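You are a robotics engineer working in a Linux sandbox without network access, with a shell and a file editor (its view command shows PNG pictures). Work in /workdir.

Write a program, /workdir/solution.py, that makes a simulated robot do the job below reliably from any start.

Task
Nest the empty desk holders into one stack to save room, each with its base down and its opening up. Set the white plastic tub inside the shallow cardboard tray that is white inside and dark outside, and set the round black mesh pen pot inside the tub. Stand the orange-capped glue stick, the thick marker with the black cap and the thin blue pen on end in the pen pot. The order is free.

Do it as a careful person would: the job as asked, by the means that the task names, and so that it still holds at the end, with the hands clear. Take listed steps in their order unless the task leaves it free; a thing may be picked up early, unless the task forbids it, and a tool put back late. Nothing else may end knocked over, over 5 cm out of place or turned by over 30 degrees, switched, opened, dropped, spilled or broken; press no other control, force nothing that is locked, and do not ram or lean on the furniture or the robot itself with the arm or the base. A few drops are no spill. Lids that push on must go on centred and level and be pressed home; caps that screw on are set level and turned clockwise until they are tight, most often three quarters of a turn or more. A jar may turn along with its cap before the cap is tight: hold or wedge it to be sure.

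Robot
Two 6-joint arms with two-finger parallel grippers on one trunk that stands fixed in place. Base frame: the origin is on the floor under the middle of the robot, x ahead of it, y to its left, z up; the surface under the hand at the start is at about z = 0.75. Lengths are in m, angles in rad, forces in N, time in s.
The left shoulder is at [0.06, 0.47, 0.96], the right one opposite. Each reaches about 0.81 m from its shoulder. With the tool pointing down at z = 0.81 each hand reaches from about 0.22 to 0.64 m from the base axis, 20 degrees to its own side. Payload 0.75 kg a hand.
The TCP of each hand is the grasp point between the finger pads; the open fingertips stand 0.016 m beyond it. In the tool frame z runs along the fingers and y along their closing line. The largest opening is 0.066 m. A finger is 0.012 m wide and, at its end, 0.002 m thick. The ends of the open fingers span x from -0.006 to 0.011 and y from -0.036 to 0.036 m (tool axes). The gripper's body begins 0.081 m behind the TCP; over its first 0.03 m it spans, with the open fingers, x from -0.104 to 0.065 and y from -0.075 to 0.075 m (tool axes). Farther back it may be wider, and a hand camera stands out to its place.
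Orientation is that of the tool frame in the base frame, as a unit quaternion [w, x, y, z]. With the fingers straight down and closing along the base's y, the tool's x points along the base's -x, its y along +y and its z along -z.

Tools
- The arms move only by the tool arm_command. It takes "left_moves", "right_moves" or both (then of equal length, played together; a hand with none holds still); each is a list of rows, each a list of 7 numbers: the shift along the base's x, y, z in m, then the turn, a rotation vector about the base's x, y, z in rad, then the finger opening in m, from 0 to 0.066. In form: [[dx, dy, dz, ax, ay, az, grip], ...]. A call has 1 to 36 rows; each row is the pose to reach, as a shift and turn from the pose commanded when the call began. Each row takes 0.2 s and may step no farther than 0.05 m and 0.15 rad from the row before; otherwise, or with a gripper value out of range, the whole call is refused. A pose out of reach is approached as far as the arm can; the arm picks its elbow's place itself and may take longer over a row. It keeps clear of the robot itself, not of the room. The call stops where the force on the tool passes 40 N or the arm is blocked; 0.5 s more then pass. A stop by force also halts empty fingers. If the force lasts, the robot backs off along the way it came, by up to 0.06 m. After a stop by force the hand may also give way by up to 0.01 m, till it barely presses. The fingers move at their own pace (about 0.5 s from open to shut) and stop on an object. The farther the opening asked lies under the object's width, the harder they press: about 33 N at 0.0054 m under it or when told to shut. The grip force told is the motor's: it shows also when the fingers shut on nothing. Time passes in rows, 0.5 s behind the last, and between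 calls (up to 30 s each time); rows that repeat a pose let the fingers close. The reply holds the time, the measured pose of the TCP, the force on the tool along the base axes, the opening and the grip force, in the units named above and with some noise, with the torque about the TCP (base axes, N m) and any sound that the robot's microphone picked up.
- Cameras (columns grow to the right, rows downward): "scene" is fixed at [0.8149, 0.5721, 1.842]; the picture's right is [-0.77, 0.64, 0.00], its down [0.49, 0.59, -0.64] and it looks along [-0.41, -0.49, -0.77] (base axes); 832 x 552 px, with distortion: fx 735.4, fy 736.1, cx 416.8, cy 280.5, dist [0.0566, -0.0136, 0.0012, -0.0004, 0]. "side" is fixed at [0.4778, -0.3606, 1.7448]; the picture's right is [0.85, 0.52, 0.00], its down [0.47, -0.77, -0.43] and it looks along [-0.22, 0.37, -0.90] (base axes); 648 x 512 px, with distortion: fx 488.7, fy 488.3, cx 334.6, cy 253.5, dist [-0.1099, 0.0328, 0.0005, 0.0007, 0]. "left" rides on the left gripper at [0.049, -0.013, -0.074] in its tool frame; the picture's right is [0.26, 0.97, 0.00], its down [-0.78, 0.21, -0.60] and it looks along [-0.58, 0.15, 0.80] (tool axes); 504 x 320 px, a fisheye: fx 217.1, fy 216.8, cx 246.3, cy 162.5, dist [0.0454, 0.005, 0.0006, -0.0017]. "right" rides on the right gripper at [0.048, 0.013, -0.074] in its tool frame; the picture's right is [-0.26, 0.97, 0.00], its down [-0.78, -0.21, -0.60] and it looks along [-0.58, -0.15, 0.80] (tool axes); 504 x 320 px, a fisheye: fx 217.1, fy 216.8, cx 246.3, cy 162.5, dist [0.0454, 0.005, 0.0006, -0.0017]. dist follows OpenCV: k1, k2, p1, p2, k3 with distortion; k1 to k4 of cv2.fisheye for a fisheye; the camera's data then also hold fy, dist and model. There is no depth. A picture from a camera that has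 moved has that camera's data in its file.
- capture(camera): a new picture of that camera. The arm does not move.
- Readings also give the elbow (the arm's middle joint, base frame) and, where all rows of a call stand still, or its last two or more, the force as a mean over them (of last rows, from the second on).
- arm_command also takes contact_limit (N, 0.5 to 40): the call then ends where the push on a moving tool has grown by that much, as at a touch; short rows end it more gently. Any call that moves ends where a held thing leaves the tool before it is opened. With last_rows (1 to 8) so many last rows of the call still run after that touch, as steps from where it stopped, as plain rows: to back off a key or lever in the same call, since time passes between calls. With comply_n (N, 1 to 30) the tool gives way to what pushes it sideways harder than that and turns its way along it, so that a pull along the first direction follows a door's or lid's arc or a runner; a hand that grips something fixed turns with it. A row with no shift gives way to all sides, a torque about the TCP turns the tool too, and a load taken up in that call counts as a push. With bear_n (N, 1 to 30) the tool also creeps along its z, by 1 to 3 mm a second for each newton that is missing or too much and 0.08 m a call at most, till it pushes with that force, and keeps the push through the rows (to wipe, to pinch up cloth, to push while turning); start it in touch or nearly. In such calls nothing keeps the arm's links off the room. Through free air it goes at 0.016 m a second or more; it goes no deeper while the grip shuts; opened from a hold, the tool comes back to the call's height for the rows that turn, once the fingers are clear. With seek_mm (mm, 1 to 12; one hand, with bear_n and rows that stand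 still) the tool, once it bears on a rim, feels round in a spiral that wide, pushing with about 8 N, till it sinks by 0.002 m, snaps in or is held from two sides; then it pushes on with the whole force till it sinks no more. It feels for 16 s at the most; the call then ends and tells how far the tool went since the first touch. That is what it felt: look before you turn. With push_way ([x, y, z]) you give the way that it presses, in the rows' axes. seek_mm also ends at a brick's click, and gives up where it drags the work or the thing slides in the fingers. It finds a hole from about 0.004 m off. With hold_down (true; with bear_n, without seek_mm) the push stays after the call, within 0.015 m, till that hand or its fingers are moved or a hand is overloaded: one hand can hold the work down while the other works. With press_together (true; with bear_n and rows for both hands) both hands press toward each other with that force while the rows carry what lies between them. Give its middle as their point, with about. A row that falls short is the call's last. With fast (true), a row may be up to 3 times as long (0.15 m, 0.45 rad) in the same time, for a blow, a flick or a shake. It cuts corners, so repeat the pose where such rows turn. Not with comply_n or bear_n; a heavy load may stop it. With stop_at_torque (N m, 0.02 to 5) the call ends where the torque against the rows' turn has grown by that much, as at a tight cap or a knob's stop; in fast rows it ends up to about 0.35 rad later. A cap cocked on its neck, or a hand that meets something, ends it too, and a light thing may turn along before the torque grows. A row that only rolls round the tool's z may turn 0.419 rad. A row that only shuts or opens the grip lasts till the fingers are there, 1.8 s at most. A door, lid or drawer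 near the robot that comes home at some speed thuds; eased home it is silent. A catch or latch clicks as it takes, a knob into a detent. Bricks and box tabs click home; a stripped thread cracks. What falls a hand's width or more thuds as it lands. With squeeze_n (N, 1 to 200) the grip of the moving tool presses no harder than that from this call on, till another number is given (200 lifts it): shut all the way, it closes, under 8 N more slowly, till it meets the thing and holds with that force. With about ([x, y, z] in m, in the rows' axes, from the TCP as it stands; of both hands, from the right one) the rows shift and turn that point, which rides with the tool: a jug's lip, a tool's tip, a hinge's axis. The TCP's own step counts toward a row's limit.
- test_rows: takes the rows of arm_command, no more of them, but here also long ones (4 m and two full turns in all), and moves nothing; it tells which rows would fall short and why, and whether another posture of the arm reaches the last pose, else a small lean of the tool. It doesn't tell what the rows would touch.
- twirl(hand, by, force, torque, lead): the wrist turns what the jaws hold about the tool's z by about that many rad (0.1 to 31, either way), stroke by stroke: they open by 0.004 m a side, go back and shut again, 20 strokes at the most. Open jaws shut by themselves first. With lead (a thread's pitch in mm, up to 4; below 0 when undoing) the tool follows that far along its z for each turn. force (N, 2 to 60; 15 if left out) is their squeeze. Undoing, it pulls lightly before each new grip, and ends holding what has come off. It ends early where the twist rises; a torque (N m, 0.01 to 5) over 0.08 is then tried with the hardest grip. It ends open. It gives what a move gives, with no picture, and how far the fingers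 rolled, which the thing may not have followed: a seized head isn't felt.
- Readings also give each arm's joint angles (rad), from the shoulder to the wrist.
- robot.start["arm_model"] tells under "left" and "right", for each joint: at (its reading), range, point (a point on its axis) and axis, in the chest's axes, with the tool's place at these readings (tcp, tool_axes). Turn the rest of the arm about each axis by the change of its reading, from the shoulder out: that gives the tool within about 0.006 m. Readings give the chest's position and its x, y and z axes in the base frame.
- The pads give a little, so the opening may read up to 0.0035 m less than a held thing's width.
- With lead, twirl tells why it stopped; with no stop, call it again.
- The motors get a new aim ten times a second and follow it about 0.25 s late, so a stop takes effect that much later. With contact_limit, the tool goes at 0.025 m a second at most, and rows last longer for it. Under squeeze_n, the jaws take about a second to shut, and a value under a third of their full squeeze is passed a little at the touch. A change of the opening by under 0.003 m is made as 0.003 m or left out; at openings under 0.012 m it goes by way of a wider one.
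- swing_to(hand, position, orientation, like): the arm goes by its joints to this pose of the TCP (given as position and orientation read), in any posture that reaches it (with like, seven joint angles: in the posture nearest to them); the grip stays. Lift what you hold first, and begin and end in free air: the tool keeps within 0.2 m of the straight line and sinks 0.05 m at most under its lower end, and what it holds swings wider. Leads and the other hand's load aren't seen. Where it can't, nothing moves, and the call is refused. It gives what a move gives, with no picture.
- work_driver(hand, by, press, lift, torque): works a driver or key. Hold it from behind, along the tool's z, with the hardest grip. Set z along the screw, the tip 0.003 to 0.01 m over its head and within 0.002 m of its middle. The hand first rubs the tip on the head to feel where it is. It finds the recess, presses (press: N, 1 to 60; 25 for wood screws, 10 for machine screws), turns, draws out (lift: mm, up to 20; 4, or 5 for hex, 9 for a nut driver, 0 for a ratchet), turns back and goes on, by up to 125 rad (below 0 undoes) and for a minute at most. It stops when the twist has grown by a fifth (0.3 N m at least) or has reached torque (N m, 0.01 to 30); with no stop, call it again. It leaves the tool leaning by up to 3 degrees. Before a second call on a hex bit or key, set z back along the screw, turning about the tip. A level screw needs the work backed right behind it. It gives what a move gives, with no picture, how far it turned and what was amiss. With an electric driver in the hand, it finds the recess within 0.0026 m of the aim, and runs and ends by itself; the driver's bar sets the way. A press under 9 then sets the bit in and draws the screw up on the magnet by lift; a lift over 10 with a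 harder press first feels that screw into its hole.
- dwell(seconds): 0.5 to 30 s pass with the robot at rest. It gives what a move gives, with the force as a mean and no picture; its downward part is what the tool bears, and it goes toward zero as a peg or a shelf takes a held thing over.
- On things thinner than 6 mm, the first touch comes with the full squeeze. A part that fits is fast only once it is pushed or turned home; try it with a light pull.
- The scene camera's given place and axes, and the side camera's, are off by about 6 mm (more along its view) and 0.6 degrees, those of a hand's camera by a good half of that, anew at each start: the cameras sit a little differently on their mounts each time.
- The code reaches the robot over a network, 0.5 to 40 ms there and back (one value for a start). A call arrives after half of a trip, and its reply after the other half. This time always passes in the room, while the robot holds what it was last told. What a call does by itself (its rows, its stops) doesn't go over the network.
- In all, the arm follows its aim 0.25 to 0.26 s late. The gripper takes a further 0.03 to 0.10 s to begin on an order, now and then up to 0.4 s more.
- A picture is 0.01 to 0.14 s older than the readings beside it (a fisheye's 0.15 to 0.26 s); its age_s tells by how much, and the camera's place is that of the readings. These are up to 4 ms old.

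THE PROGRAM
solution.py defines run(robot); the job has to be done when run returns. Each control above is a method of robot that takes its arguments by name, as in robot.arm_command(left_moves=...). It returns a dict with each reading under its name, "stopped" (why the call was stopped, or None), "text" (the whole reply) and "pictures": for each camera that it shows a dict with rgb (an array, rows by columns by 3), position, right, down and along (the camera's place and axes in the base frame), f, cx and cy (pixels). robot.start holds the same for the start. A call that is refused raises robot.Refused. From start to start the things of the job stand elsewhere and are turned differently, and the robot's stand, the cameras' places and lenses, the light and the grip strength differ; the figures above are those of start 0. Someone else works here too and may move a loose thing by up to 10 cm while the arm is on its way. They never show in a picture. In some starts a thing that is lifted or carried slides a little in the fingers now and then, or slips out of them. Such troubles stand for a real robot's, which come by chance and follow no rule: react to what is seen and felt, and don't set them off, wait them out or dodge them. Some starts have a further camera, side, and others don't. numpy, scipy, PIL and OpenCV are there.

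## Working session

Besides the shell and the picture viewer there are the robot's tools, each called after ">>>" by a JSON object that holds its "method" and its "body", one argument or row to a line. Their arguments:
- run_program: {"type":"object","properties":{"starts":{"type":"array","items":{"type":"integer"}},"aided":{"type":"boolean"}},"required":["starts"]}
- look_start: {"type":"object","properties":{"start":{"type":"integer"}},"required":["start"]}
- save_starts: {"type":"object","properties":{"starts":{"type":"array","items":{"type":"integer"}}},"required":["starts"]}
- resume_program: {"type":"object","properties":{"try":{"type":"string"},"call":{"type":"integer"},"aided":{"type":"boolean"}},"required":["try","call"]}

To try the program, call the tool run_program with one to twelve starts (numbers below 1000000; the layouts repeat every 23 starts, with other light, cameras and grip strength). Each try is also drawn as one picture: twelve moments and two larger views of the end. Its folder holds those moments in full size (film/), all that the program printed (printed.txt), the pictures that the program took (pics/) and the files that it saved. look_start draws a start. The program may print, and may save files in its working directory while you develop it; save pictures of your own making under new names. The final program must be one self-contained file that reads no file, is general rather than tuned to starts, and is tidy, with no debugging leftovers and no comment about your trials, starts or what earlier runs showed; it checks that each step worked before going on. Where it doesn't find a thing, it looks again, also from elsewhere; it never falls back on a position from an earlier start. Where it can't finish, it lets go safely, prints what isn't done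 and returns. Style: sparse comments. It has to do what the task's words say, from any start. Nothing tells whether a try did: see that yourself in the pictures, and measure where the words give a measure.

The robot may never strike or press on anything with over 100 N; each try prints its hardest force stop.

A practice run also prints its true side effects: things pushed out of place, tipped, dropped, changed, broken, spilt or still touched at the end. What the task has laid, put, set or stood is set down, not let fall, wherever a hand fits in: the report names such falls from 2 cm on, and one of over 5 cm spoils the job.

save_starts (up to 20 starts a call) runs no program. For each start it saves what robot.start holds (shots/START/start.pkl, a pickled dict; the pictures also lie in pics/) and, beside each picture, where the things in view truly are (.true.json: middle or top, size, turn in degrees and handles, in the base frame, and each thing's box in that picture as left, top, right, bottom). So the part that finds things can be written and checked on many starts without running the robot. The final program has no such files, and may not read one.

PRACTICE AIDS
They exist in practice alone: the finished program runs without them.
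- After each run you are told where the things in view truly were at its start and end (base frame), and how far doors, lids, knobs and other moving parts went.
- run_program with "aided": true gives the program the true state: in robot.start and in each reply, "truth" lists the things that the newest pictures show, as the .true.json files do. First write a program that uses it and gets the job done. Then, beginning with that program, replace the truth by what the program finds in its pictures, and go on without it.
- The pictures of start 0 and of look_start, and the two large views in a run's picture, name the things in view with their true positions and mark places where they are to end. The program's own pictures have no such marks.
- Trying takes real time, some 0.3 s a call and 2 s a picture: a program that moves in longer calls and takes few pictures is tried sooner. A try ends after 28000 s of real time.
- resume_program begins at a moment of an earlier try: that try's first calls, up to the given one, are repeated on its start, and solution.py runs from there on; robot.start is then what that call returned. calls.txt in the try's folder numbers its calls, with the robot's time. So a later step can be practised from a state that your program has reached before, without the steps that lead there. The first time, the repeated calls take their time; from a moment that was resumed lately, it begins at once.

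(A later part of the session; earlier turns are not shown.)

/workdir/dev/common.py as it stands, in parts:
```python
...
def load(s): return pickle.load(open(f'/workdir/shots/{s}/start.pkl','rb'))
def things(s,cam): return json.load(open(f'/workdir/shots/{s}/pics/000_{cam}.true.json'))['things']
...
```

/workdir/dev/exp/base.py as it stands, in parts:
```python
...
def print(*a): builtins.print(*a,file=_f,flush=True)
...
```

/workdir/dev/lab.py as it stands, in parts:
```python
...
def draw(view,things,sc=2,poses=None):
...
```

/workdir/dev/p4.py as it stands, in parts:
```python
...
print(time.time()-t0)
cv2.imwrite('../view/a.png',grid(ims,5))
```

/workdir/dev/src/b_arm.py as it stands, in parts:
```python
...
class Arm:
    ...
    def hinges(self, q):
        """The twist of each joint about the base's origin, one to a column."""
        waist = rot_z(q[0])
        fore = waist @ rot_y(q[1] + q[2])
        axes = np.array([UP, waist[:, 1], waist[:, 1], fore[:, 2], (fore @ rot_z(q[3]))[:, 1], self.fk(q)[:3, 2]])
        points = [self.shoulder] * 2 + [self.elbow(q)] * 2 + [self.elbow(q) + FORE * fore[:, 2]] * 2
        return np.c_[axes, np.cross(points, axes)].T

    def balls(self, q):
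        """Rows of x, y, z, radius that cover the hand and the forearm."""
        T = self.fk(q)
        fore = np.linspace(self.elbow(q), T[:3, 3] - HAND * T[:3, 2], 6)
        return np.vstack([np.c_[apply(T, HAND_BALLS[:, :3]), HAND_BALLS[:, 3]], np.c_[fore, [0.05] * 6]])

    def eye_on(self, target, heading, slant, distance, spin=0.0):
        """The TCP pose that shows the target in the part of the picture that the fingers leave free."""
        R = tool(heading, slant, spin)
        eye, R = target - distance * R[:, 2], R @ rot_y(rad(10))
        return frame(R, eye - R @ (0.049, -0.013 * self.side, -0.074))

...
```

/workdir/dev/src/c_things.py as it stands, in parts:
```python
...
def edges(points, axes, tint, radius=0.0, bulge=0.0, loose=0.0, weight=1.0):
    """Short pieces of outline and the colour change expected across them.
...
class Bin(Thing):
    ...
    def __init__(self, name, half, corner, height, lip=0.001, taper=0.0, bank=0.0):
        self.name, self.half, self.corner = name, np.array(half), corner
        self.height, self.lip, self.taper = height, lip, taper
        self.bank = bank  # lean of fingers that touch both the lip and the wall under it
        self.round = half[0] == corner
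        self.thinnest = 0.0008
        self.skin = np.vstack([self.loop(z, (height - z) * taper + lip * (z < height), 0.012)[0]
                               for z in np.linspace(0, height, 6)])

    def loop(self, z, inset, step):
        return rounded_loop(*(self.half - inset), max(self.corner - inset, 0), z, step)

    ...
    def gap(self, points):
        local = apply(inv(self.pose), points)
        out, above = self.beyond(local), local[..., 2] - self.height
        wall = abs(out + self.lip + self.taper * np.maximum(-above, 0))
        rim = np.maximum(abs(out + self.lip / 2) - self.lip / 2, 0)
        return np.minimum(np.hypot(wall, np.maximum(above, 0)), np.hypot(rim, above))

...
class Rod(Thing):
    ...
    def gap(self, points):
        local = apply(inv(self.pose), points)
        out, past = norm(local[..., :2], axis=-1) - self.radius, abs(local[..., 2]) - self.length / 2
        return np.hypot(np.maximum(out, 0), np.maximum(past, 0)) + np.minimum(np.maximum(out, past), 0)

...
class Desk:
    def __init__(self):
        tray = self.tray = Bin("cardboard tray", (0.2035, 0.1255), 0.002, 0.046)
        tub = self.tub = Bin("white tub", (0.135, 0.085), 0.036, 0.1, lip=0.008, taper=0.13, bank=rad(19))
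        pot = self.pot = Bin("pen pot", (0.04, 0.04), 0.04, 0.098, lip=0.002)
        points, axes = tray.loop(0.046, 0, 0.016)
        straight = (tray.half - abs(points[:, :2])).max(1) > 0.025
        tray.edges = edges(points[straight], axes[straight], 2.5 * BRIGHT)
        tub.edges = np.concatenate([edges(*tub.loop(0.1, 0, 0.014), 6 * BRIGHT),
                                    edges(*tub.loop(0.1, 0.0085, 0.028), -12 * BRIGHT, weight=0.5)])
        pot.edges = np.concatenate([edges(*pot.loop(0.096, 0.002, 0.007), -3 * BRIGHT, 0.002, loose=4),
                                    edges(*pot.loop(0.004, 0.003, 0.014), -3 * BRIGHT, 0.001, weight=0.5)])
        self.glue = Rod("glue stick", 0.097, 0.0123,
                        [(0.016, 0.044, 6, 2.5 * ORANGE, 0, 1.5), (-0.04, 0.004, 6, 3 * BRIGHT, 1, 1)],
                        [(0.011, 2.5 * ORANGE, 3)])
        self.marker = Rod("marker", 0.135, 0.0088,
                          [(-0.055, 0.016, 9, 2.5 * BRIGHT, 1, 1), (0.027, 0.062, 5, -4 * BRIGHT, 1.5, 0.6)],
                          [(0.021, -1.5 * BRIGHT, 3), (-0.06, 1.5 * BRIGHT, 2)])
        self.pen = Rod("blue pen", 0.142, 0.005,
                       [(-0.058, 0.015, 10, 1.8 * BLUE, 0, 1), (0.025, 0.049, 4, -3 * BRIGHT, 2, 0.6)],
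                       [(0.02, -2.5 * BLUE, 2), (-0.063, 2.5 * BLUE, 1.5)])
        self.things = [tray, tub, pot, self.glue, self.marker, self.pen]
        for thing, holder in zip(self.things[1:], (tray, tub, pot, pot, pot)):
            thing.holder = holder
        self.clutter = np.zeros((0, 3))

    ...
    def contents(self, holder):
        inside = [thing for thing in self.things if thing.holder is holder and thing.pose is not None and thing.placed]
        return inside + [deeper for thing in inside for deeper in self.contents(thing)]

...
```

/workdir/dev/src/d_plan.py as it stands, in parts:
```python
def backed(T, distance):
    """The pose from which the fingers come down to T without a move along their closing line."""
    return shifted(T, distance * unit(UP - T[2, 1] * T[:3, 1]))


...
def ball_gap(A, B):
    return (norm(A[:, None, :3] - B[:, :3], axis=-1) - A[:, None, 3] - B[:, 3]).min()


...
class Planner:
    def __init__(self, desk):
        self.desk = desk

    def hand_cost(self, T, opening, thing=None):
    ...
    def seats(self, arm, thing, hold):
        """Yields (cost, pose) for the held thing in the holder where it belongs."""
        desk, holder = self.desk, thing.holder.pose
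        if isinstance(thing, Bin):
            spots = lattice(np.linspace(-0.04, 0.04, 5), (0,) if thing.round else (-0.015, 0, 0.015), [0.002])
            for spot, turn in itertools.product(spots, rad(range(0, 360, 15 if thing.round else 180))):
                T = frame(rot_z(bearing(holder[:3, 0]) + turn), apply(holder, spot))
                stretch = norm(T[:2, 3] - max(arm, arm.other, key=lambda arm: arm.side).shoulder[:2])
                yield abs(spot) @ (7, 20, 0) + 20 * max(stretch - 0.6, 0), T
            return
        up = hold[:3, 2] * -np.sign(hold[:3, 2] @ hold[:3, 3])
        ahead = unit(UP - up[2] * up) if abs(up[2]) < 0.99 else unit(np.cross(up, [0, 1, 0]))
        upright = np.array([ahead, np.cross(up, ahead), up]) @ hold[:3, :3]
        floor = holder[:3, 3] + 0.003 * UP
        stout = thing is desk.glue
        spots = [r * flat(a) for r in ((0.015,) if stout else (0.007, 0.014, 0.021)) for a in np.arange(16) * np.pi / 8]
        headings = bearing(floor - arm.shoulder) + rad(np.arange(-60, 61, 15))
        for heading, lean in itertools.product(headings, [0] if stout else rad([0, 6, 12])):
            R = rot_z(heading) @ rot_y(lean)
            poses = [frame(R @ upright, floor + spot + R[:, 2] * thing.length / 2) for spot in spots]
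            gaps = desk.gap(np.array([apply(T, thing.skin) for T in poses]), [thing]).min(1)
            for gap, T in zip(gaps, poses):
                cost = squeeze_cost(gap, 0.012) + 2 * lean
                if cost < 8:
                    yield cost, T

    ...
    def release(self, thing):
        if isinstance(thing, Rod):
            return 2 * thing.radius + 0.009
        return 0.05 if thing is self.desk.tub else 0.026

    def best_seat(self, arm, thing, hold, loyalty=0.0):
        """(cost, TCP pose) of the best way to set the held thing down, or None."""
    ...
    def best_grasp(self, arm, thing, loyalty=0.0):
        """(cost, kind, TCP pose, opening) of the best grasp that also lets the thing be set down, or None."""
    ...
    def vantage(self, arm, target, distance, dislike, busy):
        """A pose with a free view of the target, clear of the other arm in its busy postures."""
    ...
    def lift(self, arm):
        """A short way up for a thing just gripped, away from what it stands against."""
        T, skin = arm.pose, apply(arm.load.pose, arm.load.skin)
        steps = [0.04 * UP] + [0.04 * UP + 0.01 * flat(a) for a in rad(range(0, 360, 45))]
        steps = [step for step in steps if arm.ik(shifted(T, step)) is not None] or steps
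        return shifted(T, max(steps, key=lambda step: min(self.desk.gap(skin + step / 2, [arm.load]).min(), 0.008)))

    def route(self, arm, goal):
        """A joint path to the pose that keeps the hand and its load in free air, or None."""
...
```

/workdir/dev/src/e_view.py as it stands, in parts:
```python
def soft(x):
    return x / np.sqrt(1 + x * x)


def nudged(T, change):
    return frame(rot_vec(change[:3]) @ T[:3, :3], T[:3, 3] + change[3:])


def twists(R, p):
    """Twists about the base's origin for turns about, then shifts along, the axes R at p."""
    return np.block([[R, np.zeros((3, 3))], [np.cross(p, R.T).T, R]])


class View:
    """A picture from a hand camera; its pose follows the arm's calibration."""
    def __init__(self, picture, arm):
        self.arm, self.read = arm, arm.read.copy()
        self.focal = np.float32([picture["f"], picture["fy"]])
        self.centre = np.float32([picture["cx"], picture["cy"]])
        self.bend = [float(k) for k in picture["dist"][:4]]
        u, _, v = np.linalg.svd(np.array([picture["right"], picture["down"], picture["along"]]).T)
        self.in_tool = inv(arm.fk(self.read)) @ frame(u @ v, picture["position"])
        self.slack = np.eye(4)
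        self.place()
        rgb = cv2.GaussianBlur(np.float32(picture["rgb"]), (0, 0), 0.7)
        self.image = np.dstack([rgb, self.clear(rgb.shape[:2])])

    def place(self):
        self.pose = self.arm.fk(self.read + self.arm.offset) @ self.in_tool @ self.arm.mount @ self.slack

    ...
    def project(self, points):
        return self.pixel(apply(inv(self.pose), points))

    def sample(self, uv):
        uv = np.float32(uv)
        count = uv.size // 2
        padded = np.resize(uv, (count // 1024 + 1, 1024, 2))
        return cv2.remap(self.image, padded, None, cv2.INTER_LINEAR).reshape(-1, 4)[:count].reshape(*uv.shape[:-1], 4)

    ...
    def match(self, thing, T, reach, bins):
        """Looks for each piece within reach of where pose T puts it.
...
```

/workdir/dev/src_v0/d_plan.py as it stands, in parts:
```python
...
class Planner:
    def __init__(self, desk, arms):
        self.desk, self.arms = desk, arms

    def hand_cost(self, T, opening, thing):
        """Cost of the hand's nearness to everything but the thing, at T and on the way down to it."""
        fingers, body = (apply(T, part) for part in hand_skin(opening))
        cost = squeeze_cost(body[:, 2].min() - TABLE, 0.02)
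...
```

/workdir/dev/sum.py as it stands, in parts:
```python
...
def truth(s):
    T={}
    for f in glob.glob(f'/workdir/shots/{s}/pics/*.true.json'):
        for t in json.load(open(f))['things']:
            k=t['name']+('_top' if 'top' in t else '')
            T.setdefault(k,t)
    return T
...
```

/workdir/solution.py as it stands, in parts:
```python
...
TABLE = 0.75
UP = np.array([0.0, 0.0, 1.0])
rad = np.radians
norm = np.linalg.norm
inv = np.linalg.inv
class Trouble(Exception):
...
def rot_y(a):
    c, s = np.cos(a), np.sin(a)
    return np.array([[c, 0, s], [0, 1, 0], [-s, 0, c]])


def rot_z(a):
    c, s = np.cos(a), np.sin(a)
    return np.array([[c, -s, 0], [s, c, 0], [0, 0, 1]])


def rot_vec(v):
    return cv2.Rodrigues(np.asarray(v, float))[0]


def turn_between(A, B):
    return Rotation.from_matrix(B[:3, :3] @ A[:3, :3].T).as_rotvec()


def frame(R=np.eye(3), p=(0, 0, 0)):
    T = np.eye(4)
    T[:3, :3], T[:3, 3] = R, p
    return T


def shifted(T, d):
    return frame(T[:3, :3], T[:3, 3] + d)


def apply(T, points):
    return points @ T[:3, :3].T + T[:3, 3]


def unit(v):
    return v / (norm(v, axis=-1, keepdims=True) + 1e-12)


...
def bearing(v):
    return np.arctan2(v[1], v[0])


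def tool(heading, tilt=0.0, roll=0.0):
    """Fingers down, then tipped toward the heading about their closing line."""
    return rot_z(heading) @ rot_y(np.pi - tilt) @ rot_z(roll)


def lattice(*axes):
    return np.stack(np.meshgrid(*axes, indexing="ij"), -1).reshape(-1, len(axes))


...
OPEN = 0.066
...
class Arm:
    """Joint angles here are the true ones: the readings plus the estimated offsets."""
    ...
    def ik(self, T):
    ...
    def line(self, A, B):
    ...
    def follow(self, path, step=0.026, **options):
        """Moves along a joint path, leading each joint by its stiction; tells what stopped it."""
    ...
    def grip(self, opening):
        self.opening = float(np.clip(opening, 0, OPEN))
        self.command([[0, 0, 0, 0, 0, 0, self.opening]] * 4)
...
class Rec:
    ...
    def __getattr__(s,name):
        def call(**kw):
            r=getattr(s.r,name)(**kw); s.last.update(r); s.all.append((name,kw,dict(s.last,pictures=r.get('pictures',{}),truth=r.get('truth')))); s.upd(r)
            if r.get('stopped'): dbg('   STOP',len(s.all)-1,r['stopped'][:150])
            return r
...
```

```bash
cd /workdir/dev; python3 - <<'E'
p='/workdir/dev/src/d_plan.py'; s=open(p).read()
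s=s.replace('''    def __init__(self, desk):
        self.desk = desk
''','''    def __init__(self, desk, arms):
        self.desk, self.arms = desk, arms

    def nearest_arm(self, point):
        return min(self.arms, key=lambda arm: norm(point - arm.shoulder))
''')
s=s.replace('''            for spot, turn in itertools.product(spots, rad(range(0, 360, 15 if thing.round else 180))):
                T = frame(rot_z(bearing(holder[:3, 0]) + turn), apply(holder, spot))
                stretch = norm(T[:2, 3] - max(arm, arm.other, key=lambda arm: arm.side).shoulder[:2])
                yield abs(spot) @ (7, 20, 0) + 20 * max(stretch - 0.6, 0), T
''','''            later = [self.nearest_arm(rod.pose[:3, 3]) for rod in desk.rods if rod.pose is not None]
            for spot, turn in itertools.product(spots, rad(range(0, 360, 15 if thing.round else 180))):
                T = frame(rot_z(bearing(holder[:3, 0]) + turn), apply(holder, spot))
                stretch = max(norm(T[:2, 3] - user.shoulder[:2]) for user in later + [arm])
                yield abs(spot) @ (7, 20, 0) + 20 * max(stretch - 0.6, 0), T
''')
open(p,'w').write(s)
p='/workdir/dev/src/c_things.py'; s=open(p).read()
s=s.replace("        self.things = [tray, tub, pot, self.glue, self.marker, self.pen]\n","        self.rods = [self.glue, self.marker, self.pen]\n        self.things = [tray, tub, pot, *self.rods]\n")
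open(p,'w').write(s)
E
cat > src/f_sight.py <<'E'


ARM_DOUBT = np.r_[rad([1, 1.2, 1, 2, 2, 2, 0.35, 0.35, 0.35]), [0.003] * 3]
VIEW_DOUBT = np.r_[rad([0.25] * 3), [0.0012] * 3]


def spread(T, degrees, millimetres, about=None):
    """Columns are the likely errors of pose T: turns about and shifts along the base's axes or a frame's."""
    about = frame(p=T[:3, 3]) if about is None else about
    return twists(about[:3, :3], about[:3, 3] - T[:3, 3]) * np.r_[rad(degrees), np.array(millimetres) / 1000]


def resting_poses(thing, lying, area, floor):
    """Turns and places that cover an area of the floor, with their spacing."""
    low, high = np.array(area)
    if lying:
        along, across, turns = 0.014, min(0.8 * thing.radius, 0.007), np.arange(0, 360, min(1300 * thing.radius, 12))
    elif thing.round:
        along, across, turns = *[0.006 if isinstance(thing, Rod) else 0.003] * 2, [0]
    else:
        along, across, turns = 0.02, 0.02, np.arange(0, 180, 9)
    height = thing.radius if lying else thing.length / 2 if isinstance(thing, Rod) else 0
    size = norm(high - low) / 2
    grid = lattice(np.arange(-size, size, along), np.arange(-size, size, across), [0])
    R, p = [], []
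    for turn in rad(turns):
        points = grid @ rot_z(turn).T + (*(low + high) / 2, floor + height)
        p.append(points[((points[:, :2] > low) & (points[:, :2] < high)).all(1)])
        R.append(np.broadcast_to(rot_z(turn) @ rot_y(lying * np.pi / 2), (len(p[-1]), 3, 3)))
    return np.concatenate(R), np.concatenate(p), across


class Sight:
    """One running estimate of both arms' errors and of where the things are."""

    def __init__(self, desk, arms):
        self.desk, self.arms = desk, arms
        self.slots = {arm: slice(12 * k, 12 * k + 12) for k, arm in enumerate(arms)}
        self.slots.update({thing: slice(24 + 6 * k, 30 + 6 * k) for k, thing in enumerate(desk.things)})
        self.posterior = np.diag(np.r_[ARM_DOUBT, ARM_DOUBT, np.ones(36)] ** 2)
        self.random = np.random.default_rng(0)
        self.begin([])

    def begin(self, views):
        """Takes up new pictures; what the earlier ones told becomes the prior."""
        self.views, self.prior = views, self.posterior.copy()
        self.drift = np.zeros(len(self.prior) + 6 * len(views))

    def assume(self, thing, T, doubt):
        """Replaces what was known of a thing's pose."""
        thing.pose, slot = T, self.slots[thing]
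        for cov in (self.prior, self.posterior):
            cov[slot, :] = cov[:, slot] = 0
            cov[slot, slot] = doubt @ doubt.T
        self.drift[slot] = 0

    def polish(self, thing, T, doubt, views=None):
        """(score, pose) of the best pose within about this doubt of T."""
        best, total = None, np.zeros(6)
        for scale in (1, 0.6, 0.35, 0.2, 0.1):
            draws = total + self.random.normal(size=(160, 6)) * scale
            draws[0] = total
            changes = draws @ doubt.T
            R, p = Rotation.from_rotvec(changes[:, :3]).as_matrix() @ T[:3, :3], T[:3, 3] + changes[:, 3:]
            blur = 0.5 * scale * norm(doubt[3:], axis=0).max()
            scores = sum(np.maximum(view.score(thing.edges, R, p, blur), 0) for view in views or self.views)
            k = (scores - 0.004 * (draws ** 2).sum(1)).argmax()
            best, total = (scores[k], frame(R[k], p[k])), draws[k]
        return best

    def search(self, thing, R, p, spacing, count=5):
        """The likeliest few distinct poses among many."""
        for pieces, keep in ((thing.edges[1::4], 3000), (thing.edges, 300)):
            scores = np.zeros(len(p))
            for view in self.views:
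                near = np.flatnonzero(view.sample(view.project(p))[:, 3] > (0.5 if isinstance(thing, Rod) else -1))
                scores[near] += np.maximum(view.score(pieces, R[near], p[near], 0.8 * spacing), 0) ** 2
            order = np.argsort(-scores)[:keep]
            R, p = R[order], p[order]
        found = []
        for T in map(frame, R, p):
            if len(found) < count and all(norm(T[:3, 3] - F[:3, 3]) > 0.03 or abs(T - F).max() > 0.5 for F in found):
                found.append(T)
        return found

    def fit(self, things, reaches=(0.004, 0.002, 0.001), hints=None):
        """Adjusts arms and things to the outlines in the pictures; hints say where a view shows a thing."""
        size, count, bins = len(self.drift), len(self.prior), self.desk.bins()
        prior = np.diag(np.r_[np.zeros(count), np.tile(VIEW_DOUBT, len(self.views)) ** -2.0])
        prior[:count, :count] = inv(self.prior)
        for reach in reaches:
            pairs = hints or {(view, thing): thing.pose for view in self.views for thing in things}
            matches = [(view, thing, *view.match(thing, T, reach, bins)[:3]) for (view, thing), T in pairs.items()]
            for _ in range(3):
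                H, b = prior.copy(), -prior @ self.drift
                for view, thing, points, planes, weights in matches:
                    if weights.sum() < 0.12:
                        continue
                    points, planes = apply(thing.pose, points), planes @ view.pose[:3, :3].T
                    rays = points - view.pose[:3, 3]
                    pull = planes * view.focal[0] / norm(rays, axis=1, keepdims=True)
                    errors, A = (pull * rays).sum(1), np.c_[np.cross(points, pull), pull]
                    tolerance = (8 if hints else 0.8) + 0.3 * reach * norm(pull, axis=1)
                    weights = weights * (4 if thing is self.desk.tray else 12) / (1 + (errors / tolerance) ** 2)
                    B, own = np.zeros((6, size)), count + 6 * self.views.index(view)
                    B[:, self.slots[thing]] = twists(np.eye(3), thing.pose[:3, 3])
                    B[:, own:own + 6] = -twists(view.pose[:3, :3], view.pose[:3, 3])
                    B[:, self.slots[view.arm]] = np.c_[-view.arm.hinges(view.read + view.arm.offset), B[:, own:own + 6]]
                    H += B.T @ (A.T * weights @ A) @ B
                    b -= B.T @ (A.T @ (weights * errors))
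                self.shift(np.linalg.solve(H, b))
            hints = None
        self.posterior = inv(H)[:count, :count]

    def shift(self, step):
        self.drift += step
        for arm in self.arms:
            change = step[self.slots[arm]]
            arm.offset = arm.offset + change[:6]
            arm.mount = arm.mount @ nudged(np.eye(4), change[6:])
        for thing in self.desk.things:
            if thing.pose is not None:
                thing.pose = nudged(thing.pose, step[self.slots[thing]])
        for view, change in zip(self.views, step[len(self.prior):].reshape(-1, 6)):
            view.slack = view.slack @ nudged(np.eye(4), change)
            view.place()

    def support(self, thing, T=None):
        """How much of the outline is found where it should be and how much is in view, summed over the views."""
        matches = [view.match(thing, thing.pose if T is None else T, 0.001, self.desk.bins()) for view in self.views]
        return sum(match[2].sum() for match in matches), sum(match[3] for match in matches)

    def shows(self, thing, T=None):
        found, visible = self.support(thing, T)
        return found > 0.4 * visible + 0.08

    def anchor(self, areas):
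        """Finds big things while the arms' errors are still unknown, and learns these errors from them."""
        hints = {}
        for thing, area in areas.items():
            options = []
            for T in self.search(thing, *resting_poses(thing, False, area, TABLE), count=6):
                seen = {view: self.polish(thing, T, spread(T, (1.5, 1.5, 3), (15, 15, 6)), [view]) for view in self.views}
                options.append((sum(score ** 2 for score, _ in seen.values()), T, seen))
            _, T, seen = max(options, key=lambda option: option[0])
            self.assume(thing, T, spread(T, (0.7, 0.7, 30), (50, 50, 1)))
            hints.update({(view, thing): pose for view, (score, pose) in seen.items() if score > 0.25})
        self.fit(list(areas), (0.004, 0.008, 0.004, 0.002), hints)

    def locate(self, thing, area, postures, floor=TABLE, guess=None):
        """Looks for a resting thing in an area, lying or not as the postures say; tells whether it is there."""
        poses = [] if guess is None else [guess]
        for lying in postures:
            poses += self.search(thing, *resting_poses(thing, lying, area, floor))
        options = []
        for T in poses:
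            turn = 0 if thing.round and abs(T[2, 2]) > 0.7 else 4
            score, pose = self.polish(thing, T, spread(T, (0, 0, turn), (5, 5, 0) if thing.round else (9, 9, 0)))
            options.append((score * (1.15 if T is guess else 1), pose))
        T = max(options, key=lambda option: option[0])[1]
        if not self.shows(thing, T):
            return False
        self.assume(thing, T, spread(T, (0.7, 0.7, 5), (10, 10, 1)))
        return True

    def clutter(self, area, step=0.003):
        """Rows of x, y, top of tall things, found where the pictures agree with each other above the desk."""
        heights = TABLE + np.arange(0, 0.125, 0.008)
        axes = [np.arange(low, high, step) for low, high in zip(*area)]
        cells = np.float32(np.roll(np.stack(np.meshgrid(heights, *axes, indexing="ij"), -1), -1, -1))
        views = [view for view in self.views if view.arm.side * np.mean(area, 0)[1] > 0]
        pixels = [np.float32(view.project(cells)) for view in views]
        agreement, sights = np.zeros(cells.shape[:3]), np.zeros((len(views), *cells.shape[:3]), bool)
        for k, layer in enumerate(cells):
            details = []
            for view, uv, seen in zip(views, pixels, sights):
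                colours, eye = view.sample(uv[k]), view.pose[:3, 3]
                seen[k] = (colours[..., 3] > 0.99) & (norm(layer[..., :2] - eye[:2], axis=-1) < 1.1 * (eye[2] - TABLE))
                mask, tone = np.float32(seen[k]), np.log(colours[..., :3] + 15)
                mean = blurred(tone * mask[..., None], 3) / (blurred(mask, 3)[..., None] + 1e-6)
                details.append(soft(5 * (tone - mean)) * mask[..., None])
            count, own = sights[:, k].sum(0), np.square(details).sum((0, 3))
            shared = np.square(np.sum(details, 0)).sum(-1) - own
            agreement[k] = blurred(shared, 1.6) / blurred(own * np.maximum(count - 1, 0) + 0.04 * count ** 2 + 1.5, 1.6)
        wins = np.zeros(agreement.shape)
        for view, uv, seen in zip(views, pixels, sights):
            best, at = np.zeros(view.image.shape[:2]), tuple(np.int32(uv[seen] + 0.5).T[::-1])
            np.maximum.at(best, at, agreement[seen])
            wins[seen] += agreement[seen] > cv2.dilate(best, np.ones((3, 3)))[at] - 0.06
        agreement *= wins >= np.maximum(0.7 * sights.sum(0), 3)
        tops = np.take_along_axis(cells, agreement.argmax(0)[None, ..., None], 0)[0]
        self.desk.clutter = np.zeros((0, 3))
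        tall = (agreement.max(0) > 0.3) & (tops[..., 2] > TABLE + 0.035) & (self.desk.gap(tops) > 0.02)
        count, labels = cv2.connectedComponents(cv2.morphologyEx(np.uint8(tall), cv2.MORPH_OPEN, np.ones((3, 3))))
        self.desk.clutter = np.array([np.median(tops[labels == k], 0) + 0.01 * UP for k in range(1, count)]).reshape(-1, 3)
E
python3 - <<'E'
p='/workdir/dev/src/e_view.py'; s=open(p).read()
s=s.replace('''def nudged(''','''def blurred(image, sigma):
    return cv2.GaussianBlur(image, (0, 0), sigma)


def nudged(''').replace('cv2.GaussianBlur(np.float32(picture["rgb"]), (0, 0), 0.7)','blurred(np.float32(picture["rgb"]), 0.7)')
open(p,'w').write(s)
p='/workdir/dev/src/c_things.py'; s=open(p).read()
s=s.replace("        self.round = half[0] == corner\n","        self.round, self.radius = half[0] == corner, half[1]\n")
open(p,'w').write(s)
E
cat > src/g_job.py <<'E'


WHOLE_DESK = ((0.18, -0.6), (0.74, 0.6))
LEFT_HALF = ((0.18, -0.1), (0.74, 0.58))
RIGHT_HALF = ((0.18, -0.6), (0.72, 0.05))
# x and y of the spot looked at, heading, slant, distance, spin
SURVEY = {
    "right": [(0.32, -0.25, 0, 0, 0.42, 0), (0.52, -0.22, 0, 22, 0.44, 0), (0.42, -0.28, 0, 5, 0.42, 80),
              (0.43, -0.05, 80, 25, 0.44, 0), (0.45, -0.15, 40, 30, 0.42, -80)],
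    "left": [(0.25, 0.24, 0, 0, 0.38, 0), (0.4, 0.26, 0, 10, 0.4, 0), (0.54, 0.24, 0, 25, 0.38, 0),
             (0.44, 0.36, 0, 8, 0.36, 80), (0.42, 0.14, -40, 15, 0.36, -50), (0.42, -0.08, -80, 35, 0.46, 0),
             (0.52, 0.14, -30, 30, 0.38, 150), (0.45, 0.36, 90, 25, 0.34, 0), (0.3, 0.24, 180, 22, 0.32, 180)]}


def around(T, reach):
    return T[:2, 3] - reach, T[:2, 3] + reach


def apart(thing, A, B):
    """How far the thing's surface lies in one pose from where it lies in the other."""
    was, thing.pose = thing.pose, A
    distance = abs(thing.gap(apply(B, thing.skin))).max()
    thing.pose = was
    return distance


class Job:
    def __init__(self, robot):
        self.robot, self.desk = robot, Desk()
        self.arms = left, right = Arm(robot, "left"), Arm(robot, "right")
        left.other, right.other = right, left
        self.planner, self.sight = Planner(self.desk, self.arms), Sight(self.desk, self.arms)

    def drive(self, arm, path, step, **options):
        """Follows a path; tells whether it ended at a touch."""
        if path is None:
            raise Trouble(f"no free way for the {arm.name} arm")
        stopped = arm.follow(path, step, **options)
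        if arm.load and arm.width < arm.load.thinnest:
            lost, arm.load = arm.load, None
            raise Trouble(f"the {lost.name} slipped out of the fingers")
        if stopped and not options:
            raise Trouble(f"the {arm.name} arm was stopped")
        return bool(stopped)

    def go(self, arm, T):
        self.drive(arm, self.planner.route(arm, T), 0.02 if arm.load else 0.028)

    def slide(self, arm, T, step=0.012, **options):
        return self.drive(arm, arm.line(arm.pose, T), step, **options)

    def park(self, arm):
        self.go(arm, frame(tool(0), (0.3, 0.52 * arm.side, 1.08)))

    def picture(self, arm):
        return View(self.robot.capture(camera=arm.name)["pictures"][arm.name], arm)

    def survey(self):
        """Pictures the whole desk from both hands and finds every thing."""
        desk, sight, views = self.desk, self.sight, []
        self.park(self.arms[0])
        for arm in self.arms[::-1]:
            for x, y, heading, slant, distance, spin in SURVEY[arm.name]:
                self.go(arm, arm.eye_on(np.array([x, y, TABLE]), rad(heading), rad(slant), distance, rad(spin)))
                views.append(self.picture(arm))
            self.park(arm)
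        sight.begin(views)
        sight.anchor({desk.tray: ((0.25, -0.4), (0.7, 0.4)), desk.tub: RIGHT_HALF})
        for thing in (*desk.rods, desk.pot):
            if sight.locate(thing, LEFT_HALF, [thing in desk.rods[1:]]):
                sight.fit([known for known in desk.things if known.pose is not None], (0.006, 0.003, 0.001))
        sight.clutter(LEFT_HALF)

    def track(self, thing):
        """Follows a resting thing, and what it holds, to where the newest pictures show it."""
        old, inside = thing.pose, self.desk.contents(thing)
        floor = thing.holder.pose[2, 3] + 0.002 if thing.holder and thing.placed else TABLE
        if not self.sight.locate(thing, around(old, 0.12), [not thing.standing], floor, old):
            return False
        self.sight.fit([thing], (0.003, 0.0015))
        if apart(thing, old, thing.pose) > 0.012:
            for content in inside:
                content.pose = shifted(content.pose, (thing.pose - old)[:3, 3] * (1, 1, 0))
        return True

    def find(self, thing):
        """Looks from several sides round the place where a thing was last known to be."""
        spot = np.array([*thing.pose[:2, 3], TABLE + 0.03])
        arm, views, used = self.planner.nearest_arm(spot), [], []
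        self.park(arm.other)
        arm.opening = OPEN
        for _ in range(4):
            T = self.planner.vantage(arm, spot, 0.33, lambda sight: 6 * sum(max(1 - norm(sight - u) / 0.6, 0) for u in used)
                                     - 3 * sight[2] ** 2, [arm.other.q])
            self.go(arm, T)
            views.append(self.picture(arm))
            used.append(unit(spot - views[-1].pose[:3, 3]))
        self.sight.begin(views)
        if not self.sight.locate(thing, around(thing.pose, 0.2), [True, False] if thing is self.desk.glue else [isinstance(thing, Rod)]):
            raise Trouble(f"the {thing.name} wasn't found")
        self.sight.fit([thing])

    def fetch(self, arm, thing):
        planner, sight = self.planner, self.sight
        for attempt in range(5):
            grasp = planner.best_grasp(arm, thing, loyalty=attempt and 0.6)
            if not grasp:
                raise Trouble(f"the {thing.name} is out of reach")
            _, _, T, arm.opening = grasp
            if attempt and norm((T - aimed)[:3, 3]) < 0.012 and norm(turn_between(aimed, T)) < 0.15:
                break
            aimed = T
            self.go(arm, backed(T, 0.06))
            sight.begin([self.picture(arm)])
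            if not self.track(thing):
                raise Trouble(f"the {thing.name} isn't where it was")
        else:
            raise Trouble(f"the {thing.name} wasn't seen steadily")
        self.slide(arm, backed(T, 0.04))
        if self.slide(arm, backed(T, 0.02), 0.004, contact_limit=8):
            raise Trouble(f"the hand met something above the {thing.name}")
        if thing.standing:
            self.slide(arm, T, 0.003, contact_limit=6)
        else:
            self.slide(arm, backed(T, -0.015), 0.002, contact_limit=5)
        sight.begin([self.picture(arm)])
        old = thing.pose
        if not self.track(thing) or apart(thing, old, thing.pose) > 0.008 or norm((arm.pose - T)[:3, 3]) > 0.012:
            dbg("   DOUBT at grasp")
        arm.grip(0)
        if arm.width < thing.thinnest:
            raise Trouble(f"the fingers missed the {thing.name}")
        arm.load, arm.hold = thing, self.centred(thing, inv(arm.pose) @ thing.pose)
        self.slide(arm, planner.lift(arm))

    @staticmethod
    def centred(thing, hold):
        """The hold once the fingers have brought the thing into their middle."""
        if isinstance(thing, Bin):
            rim = apply(hold, thing.loop(thing.height - 0.01, thing.lip / 2, 0.004)[0])
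            return shifted(hold, -rim[norm(rim, axis=1).argmin()] * (0, 1, 0))
        axis = hold[:3, 2]
        return frame(rot_vec(np.cross(axis, unit(axis * (1, 0, 1)))) @ hold[:3, :3], hold[:3, 3] * (1, 0, 1))

    def watch(self, arm, seat):
        """Brings the other hand's camera to where it sees the load above its holder, from the side."""
        thing = arm.load
        busy = [arm.q, arm.ik(seat), arm.ik(shifted(seat, self.planner.rise(thing) * UP))]
        target = (seat @ arm.hold)[:3, 3] * (1, 1, 0) + (0.9 if isinstance(thing, Rod) else 0.86) * UP
        T = self.planner.vantage(arm.other, target, 0.36 if thing is self.desk.tub else 0.26,
                                 lambda sight: 3 - 3 * abs(sight @ seat[:3, 1]) + 4 * abs(sight[2] + 0.65), busy)
        arm.other.opening = OPEN
        if T is not None and (norm((T - arm.other.pose)[:3, 3]) > 0.03 or norm(turn_between(T, arm.other.pose)) > 0.15):
            self.go(arm.other, T)

    def inspect(self, arm):
        """Measures with both cameras where the holder is and how the load sits in the fingers."""
        thing, sight = arm.load, self.sight
        sight.begin([self.picture(hand) for hand in self.arms])
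        if not self.track(thing.holder):
            dbg("   DOUBT holder")
        wide = (1.5, 7, 1.5) if isinstance(thing, Rod) else (5, 6, 2)
        doubt = spread(thing.pose, wide, (5, 1, 5), arm.pose)
        sight.assume(thing, sight.polish(thing, thing.pose, doubt)[1], doubt)
        sight.fit([thing, thing.holder, *self.desk.contents(thing.holder)], (0.003, 0.002, 0.001))
        arm.hold = inv(arm.pose) @ thing.pose
        if not sight.shows(thing):
            dbg("   DOUBT load")

    def seat(self, arm, loyalty):
        best = self.planner.best_seat(arm, arm.load, arm.hold, loyalty)
        if not best:
            raise Trouble(f"no way to set the {arm.load.name} into the {arm.load.holder.name}")
        return best[1]

    def deliver(self, arm):
        thing, sight = arm.load, self.sight
        T, rise = self.seat(arm, 0.25), self.planner.rise(thing) * UP
        self.watch(arm, T)
        for _ in range(4):
            self.go(arm, shifted(T, rise))
            self.inspect(arm)
            aimed, T = T, self.seat(arm, 1.5)
            if norm((T - aimed)[:3, 3]) < 0.012 and norm(turn_between(aimed, T)) < 0.12:
                break
        self.slide(arm, shifted(T, 0.92 * rise), 0.006)
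        if self.slide(arm, shifted(T, 0.02 * UP), 0.004, contact_limit=7):
            dbg("   DOUBT early touch")
        if not self.slide(arm, shifted(T, -0.02 * UP), 0.002, contact_limit=5):
            dbg("   DOUBT no touch")
        self.inspect(arm)
        if not thing.placed:
            dbg("   DOUBT not placed")
        self.let_go(arm)
        sight.begin([self.picture(hand) for hand in self.arms])
        doubt = spread(thing.pose, (3, 3, 2), (3, 3, 1), frame(p=(*thing.pose[:2, 3], thing.foot)))
        sight.assume(thing, sight.polish(thing, thing.pose, doubt)[1], doubt)
        sight.fit([thing, thing.holder], (0.003, 0.001))
        if not sight.shows(thing) or not thing.placed:
            dbg("   DOUBT after")

    def let_go(self, arm):
        thing, arm.load = arm.load, None
        arm.grip(self.planner.release(thing))
        self.slide(arm, backed(arm.pose, 0.07))

    def recover(self, thing):
        for arm in self.arms:
            if arm.load:
                self.slide(arm, shifted(arm.pose, (TABLE - arm.load.foot - 0.01) * UP), 0.003, contact_limit=5)
                self.let_go(arm)
            elif arm.pose[2, 3] < 0.9:
                arm.grip(max(arm.width, 0.03))
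                self.slide(arm, backed(arm.pose, 0.06))
        self.find(thing)

    def run(self):
        self.survey()
        for thing in self.desk.things[1:]:
            for _ in range(4):
                try:
                    arm = self.planner.nearest_arm(thing.pose[:3, 3])
                    if ball_gap(arm.other.balls(arm.other.q), np.array([[*thing.pose[:2, 3], 0.92, 0.12]])) < 0.05:
                        self.park(arm.other)
                    self.fetch(arm, thing)
                    self.deliver(arm)
                    break
                except Trouble as trouble:
                    print(trouble)
                    self.recover(thing)
        for arm in self.arms:
            self.park(arm)


def run(robot):
    Job(robot).run()
E
cat > exp/dbg_tail.py <<'E'


# ---------------- development wrapper ----------------
import pickle, time, traceback, functools, os
_f = open(os.environ.get('DBG', 'dbg.txt'), 'w'); _depth = [0]; _J = [None]
np.set_printoptions(precision=1, suppress=True, linewidth=200)
NAMES = ['cardboard tray', 'white tub', 'pen pot', 'glue stick', 'marker pen', 'pen']
def dbg(*a): print(f'{_J[0].robot.n:3d}' + ' ' * _depth[0], *a, file=_f, flush=True)
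class Rec:
    def __init__(s, robot):
        s.r = robot; s.start = robot.start; s.Refused = robot.Refused; s.all = [('start', {}, robot.start)]; s.last = dict(robot.start); s.truth = {}; s.n = 0; s.upd(robot.start)
    def upd(s, r):
        for t in r.get('truth', []) or []:
            if 'top' not in t: s.truth[t['name']] = dict(t, n=s.n)
    def __getattr__(s, name):
        def call(**kw):
            r = getattr(s.r, name)(**kw); s.last.update(r); s.n += 1; s.all.append((name, kw, dict(s.last, pictures=r.get('pictures', {}), truth=r.get('truth')))); s.upd(r)
            if r.get('stopped') and ('contact_limit' not in kw or 'left the' in r['stopped']): dbg('STOP', r['stopped'][:150])
            return r
        return call
    def save(s):
        if 'DBG' not in os.environ: pickle.dump(s.all, open('log.pkl', 'wb'))
def _mid(th, T): return apply(T, UP * th.height / 2) if isinstance(th, Bin) else T[:3, 3]
def _st(th):
    J = _J[0]
    if th.pose is None: return f'{th.name}: None'
    t = J.robot.truth.get(NAMES[J.desk.things.index(th)]); f, v = J.sight.support(th); c = _mid(th, th.pose)
    s = f'{th.name} @{(c*1e3).round().astype(int)} lean {np.degrees(np.arccos(abs(th.pose[2,2]))):.0f} sup {f:.2f}/{v:.2f}'
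    if t: s += f" err {((c-t['centre'])*1e3).round().astype(int)} tilt {t.get('tilt')}" + ('' if J.robot.n - t['n'] < 2 else f" (old {t['n']})")
    return s
def _desc(T): return f"{(T[:3,3]*1e3).round().astype(int)} h{np.degrees(bearing(T[:3,2])):.0f} t{np.degrees(np.arccos(-T[2,2])):.0f} {'camlow' if T[2,0]<0 else 'camhi'}"
def _wrap(cls, name, post=None, pre=None):
    if not hasattr(cls, name): return
    f = getattr(cls, name)
    def g(self, *a, **k):
        if pre: dbg(name, pre(self, *a, **k))
        _depth[0] += 1; t0 = time.time()
        try: r = f(self, *a, **k)
        except Trouble as e:
            if not getattr(e, 'told', 0): dbg('TROUBLE', name, e); e.told = 1
            raise
        finally: _depth[0] -= 1
        if post: dbg(name, post(self, r, *a, **k), f'({time.time()-t0:.0f}s)' if time.time() - t0 > 2.5 and cls is not Job else '')
        return r
    setattr(cls, name, g)
def _mv(J, r, arm, T, *a, **k): return f"{arm.name[0]} {_desc(T)} e{((arm.pose-T)[:3,3]*1e3).round().astype(int)} {np.degrees(norm(turn_between(T,arm.pose))):.1f}d w{arm.width*1e3:.1f}" + (' TOUCH' if r else '')
_wrap(Job, 'go', _mv); _wrap(Job, 'slide', _mv)
_wrap(Job, 'survey', lambda J, r, *a: '\n      '.join([''] + [_st(t) for t in J.desk.things] + [f"clutter {(J.desk.clutter*1e3).round().astype(int).tolist()} stamp {J.robot.truth.get('rubber stamp',{}).get('centre')}"]))
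_wrap(Job, 'track', lambda J, r, th, *a, **k: f'{r} {_st(th)}')
_wrap(Job, 'find', lambda J, r, th, *a, **k: _st(th), lambda J, th, *a, **k: th.name)
_wrap(Job, 'fetch', None, lambda J, arm, th: f'=== {th.name}')
_wrap(Job, 'inspect', lambda J, r, arm, *a, **k: f'{_st(arm.load)} hold {(_mid(arm.load,arm.hold)*1e3).round().astype(int)} {arm.hold[:3,2].round(2).tolist()}')
_wrap(Job, 'deliver', lambda J, r, arm: '\n      '.join([''] + [_st(t) for t in J.desk.things if t.pose is not None and (not t.holder or t.placed)][-2:]))
_wrap(Planner, 'best_grasp', lambda P, r, *a, **k: r and f'{r[0]:.1f} {_desc(r[2])}')
def run(robot):
    robot = Rec(robot); _J[0] = Job(robot)
    try: _J[0].run()
    except Exception:
        print(traceback.format_exc()[-400:]); dbg(traceback.format_exc())
    finally: robot.save()
E
cat > build.sh <<'E'
#!/bin/bash
# build.sh [final]
cd /workdir/dev
if [ "$1" = final ]; then cat src/*.py > ../solution.py; else cat src/*.py exp/dbg_tail.py > ../solution.py; fi
python3 -m py_compile ../solution.py && wc -l ../solution.py
E
chmod +x build.sh; ./build.sh
```

```text
1212 ../solution.py
```

>>> {"method": "run_program", "body": {
  "starts": [70],
  "aided": true
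}}

```text
start 70: the program ran to its end; ended at 122 s after 56 calls; force stops 0; side effects: none; picture: runs/009_start70/film.png
truly, at the start (base frame, m): white tub middle [0.313, -0.397, 0.8], turned -2.0 degrees; cardboard tray top [0.417, -0.127, 0.751], turned -97.0 degrees; pen pot middle [0.285, 0.212, 0.799], turned -111.0 degrees; white tub top [0.313, -0.397, 0.753], turned -2.0 degrees; glue stick middle [0.502, 0.137, 0.798], turned 147.0 degrees; pen pot top [0.285, 0.212, 0.754], turned -111.0 degrees; marker pen middle [0.566, 0.05, 0.759], turned 0.0 degrees; pen middle [0.445, 0.202, 0.755], turned 172.0 degrees; rubber stamp middle [0.499, 0.266, 0.789], turned -107.0 degrees; loose job slip middle [0.322, 0.344, 0.751], its own corners [[0.294, 0.402, 0.75], [0.278, 0.298, 0.75], [0.351, 0.287, 0.75], [0.367, 0.391, 0.75]], 100% lying open; ink pad middle [0.483, 0.377, 0.757], turned -95.0 degrees; slip pad middle [0.607, 0.152, 0.754], turned -92.0 degrees; cardboard tray middle [0.409, -0.124, 0.773], turned -97.0 degrees; ink pad lid middle [0.556, 0.371, 0.755], turned to 178.0 degrees (shut 0.0, open 178.0); loose order slip middle [0.628, 0.292, 0.75], its own corners [[0.597, 0.348, 0.75], [0.586, 0.244, 0.75], [0.66, 0.236, 0.75], [0.671, 0.341, 0.75]], 100% lying open
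truly, at the end (base frame, m): white tub middle [0.365, -0.132, 0.802], turned -9.0 degrees; cardboard tray top [0.417, -0.127, 0.751], turned -97.0 degrees; pen pot middle [0.285, 0.212, 0.799], turned -111.0 degrees; white tub top [0.365, -0.132, 0.755], turned -9.0 degrees; glue stick middle [0.502, 0.137, 0.798], turned 147.0 degrees; pen pot top [0.285, 0.212, 0.754], turned -111.0 degrees; marker pen middle [0.566, 0.05, 0.759], turned 0.0 degrees; pen middle [0.445, 0.202, 0.755], turned 172.0 degrees; cardboard tray middle [0.409, -0.124, 0.773], turned -97.0 degrees; rubber stamp middle [0.499, 0.266, 0.789], turned -107.0 degrees; paper scrap middle [0.346, -0.56, 0.752], turned 172.0 degrees; slip pad middle [0.607, 0.152, 0.754], turned -92.0 degrees; loose job slip middle [0.322, 0.344, 0.751], its own corners [[0.294, 0.402, 0.75], [0.278, 0.298, 0.75], [0.351, 0.287, 0.75], [0.367, 0.391, 0.75]], 100% lying open; paper scrap middle [0.345, -0.599, 0.753], turned -178.0 degrees; paper scrap middle [0.321, -0.603, 0.752], turned 153.0 degrees; ink pad middle [0.483, 0.377, 0.757], turned -95.0 degrees
truly, parts that move: ink pad lid turns from 0 (shut) to 178 (open) degrees: 178 at the start, 178 to 178 on the way, 178 at the end; stapler arm turns from 0 (shut) to 5 (open) degrees: -0 at the start, -0 to -0 on the way, -0 at the end; staple magazine slides from 0 (shut) to 60 (open) mm: 0 at the start, 0 to 0 on the way, 0 at the end; staple carrier turns from 0 (shut) to 10 (open) degrees: -0 at the start, -0 to -0 on the way, -0 at the end
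 ~~~~~~~~~~~~~~~~~~~~~~^^^
    raise LinAlgError('%d-dimensional array given. Array must be '
            'at least two-dimensional' % a.ndim)
numpy.linalg.LinAlgError: 0-dimensional array given. Array must be at least two-dimensional
```

```bash
cd /workdir/dev; cat > q1.py <<'E'
from replay import *
J=replay(sys.argv[1],32); S=J.sight; d=J.desk; pot=d.pot; t=J.robot.truth['pen pot']['centre']; g=d.glue.pose[:2,3]-J.robot.truth['glue stick']['centre'][:2]
T=frame(p=(t[0]+g[0],t[1]+g[1],.75)); s,T=S.polish(pot,T,spread(T,(0,0,0),(4,4,0))); print(s,T[:3,3],S.support(pot,T))
for C in S.search(pot,*resting_poses(pot,False,LEFT_HALF,TABLE)): s,P=S.polish(pot,C,spread(C,(0,0,0),(5,5,0))); print(round(s,2),(P[:3,3]*1e3).round(),np.round(S.support(pot,P),2))
ims=[]
for v in S.views[5:]:
    u=(v.project(T[:3,3]+.06*UP)*3).astype(int); im=cv2.copyMakeBorder(draw(v,[pot],3,[T]),400,400,400,400,0); 
    if 0<u[1]+250<1400 and 0<u[0]+250<1900: ims.append(im[u[1]+250:u[1]+550,u[0]+250:u[0]+550])
cv2.imwrite('../view/a.png',grid(ims,5))
E
python3 q1.py 009_start70
```

```text
0.4453118946276555 [0.2928 0.2039 0.75  ] (np.float32(2.2253082), np.float32(4.6428566))
0.47 [291. 200. 750.] [1.76 4.54]
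0.26 [295. 360. 750.] [0.91 5.88]
0.15 [373. 441. 750.] [0.8  6.05]
0.16 [504. 206. 750.] [1.14 8.65]
0.13 [721. -78. 750.] [0.78 4.35]
```

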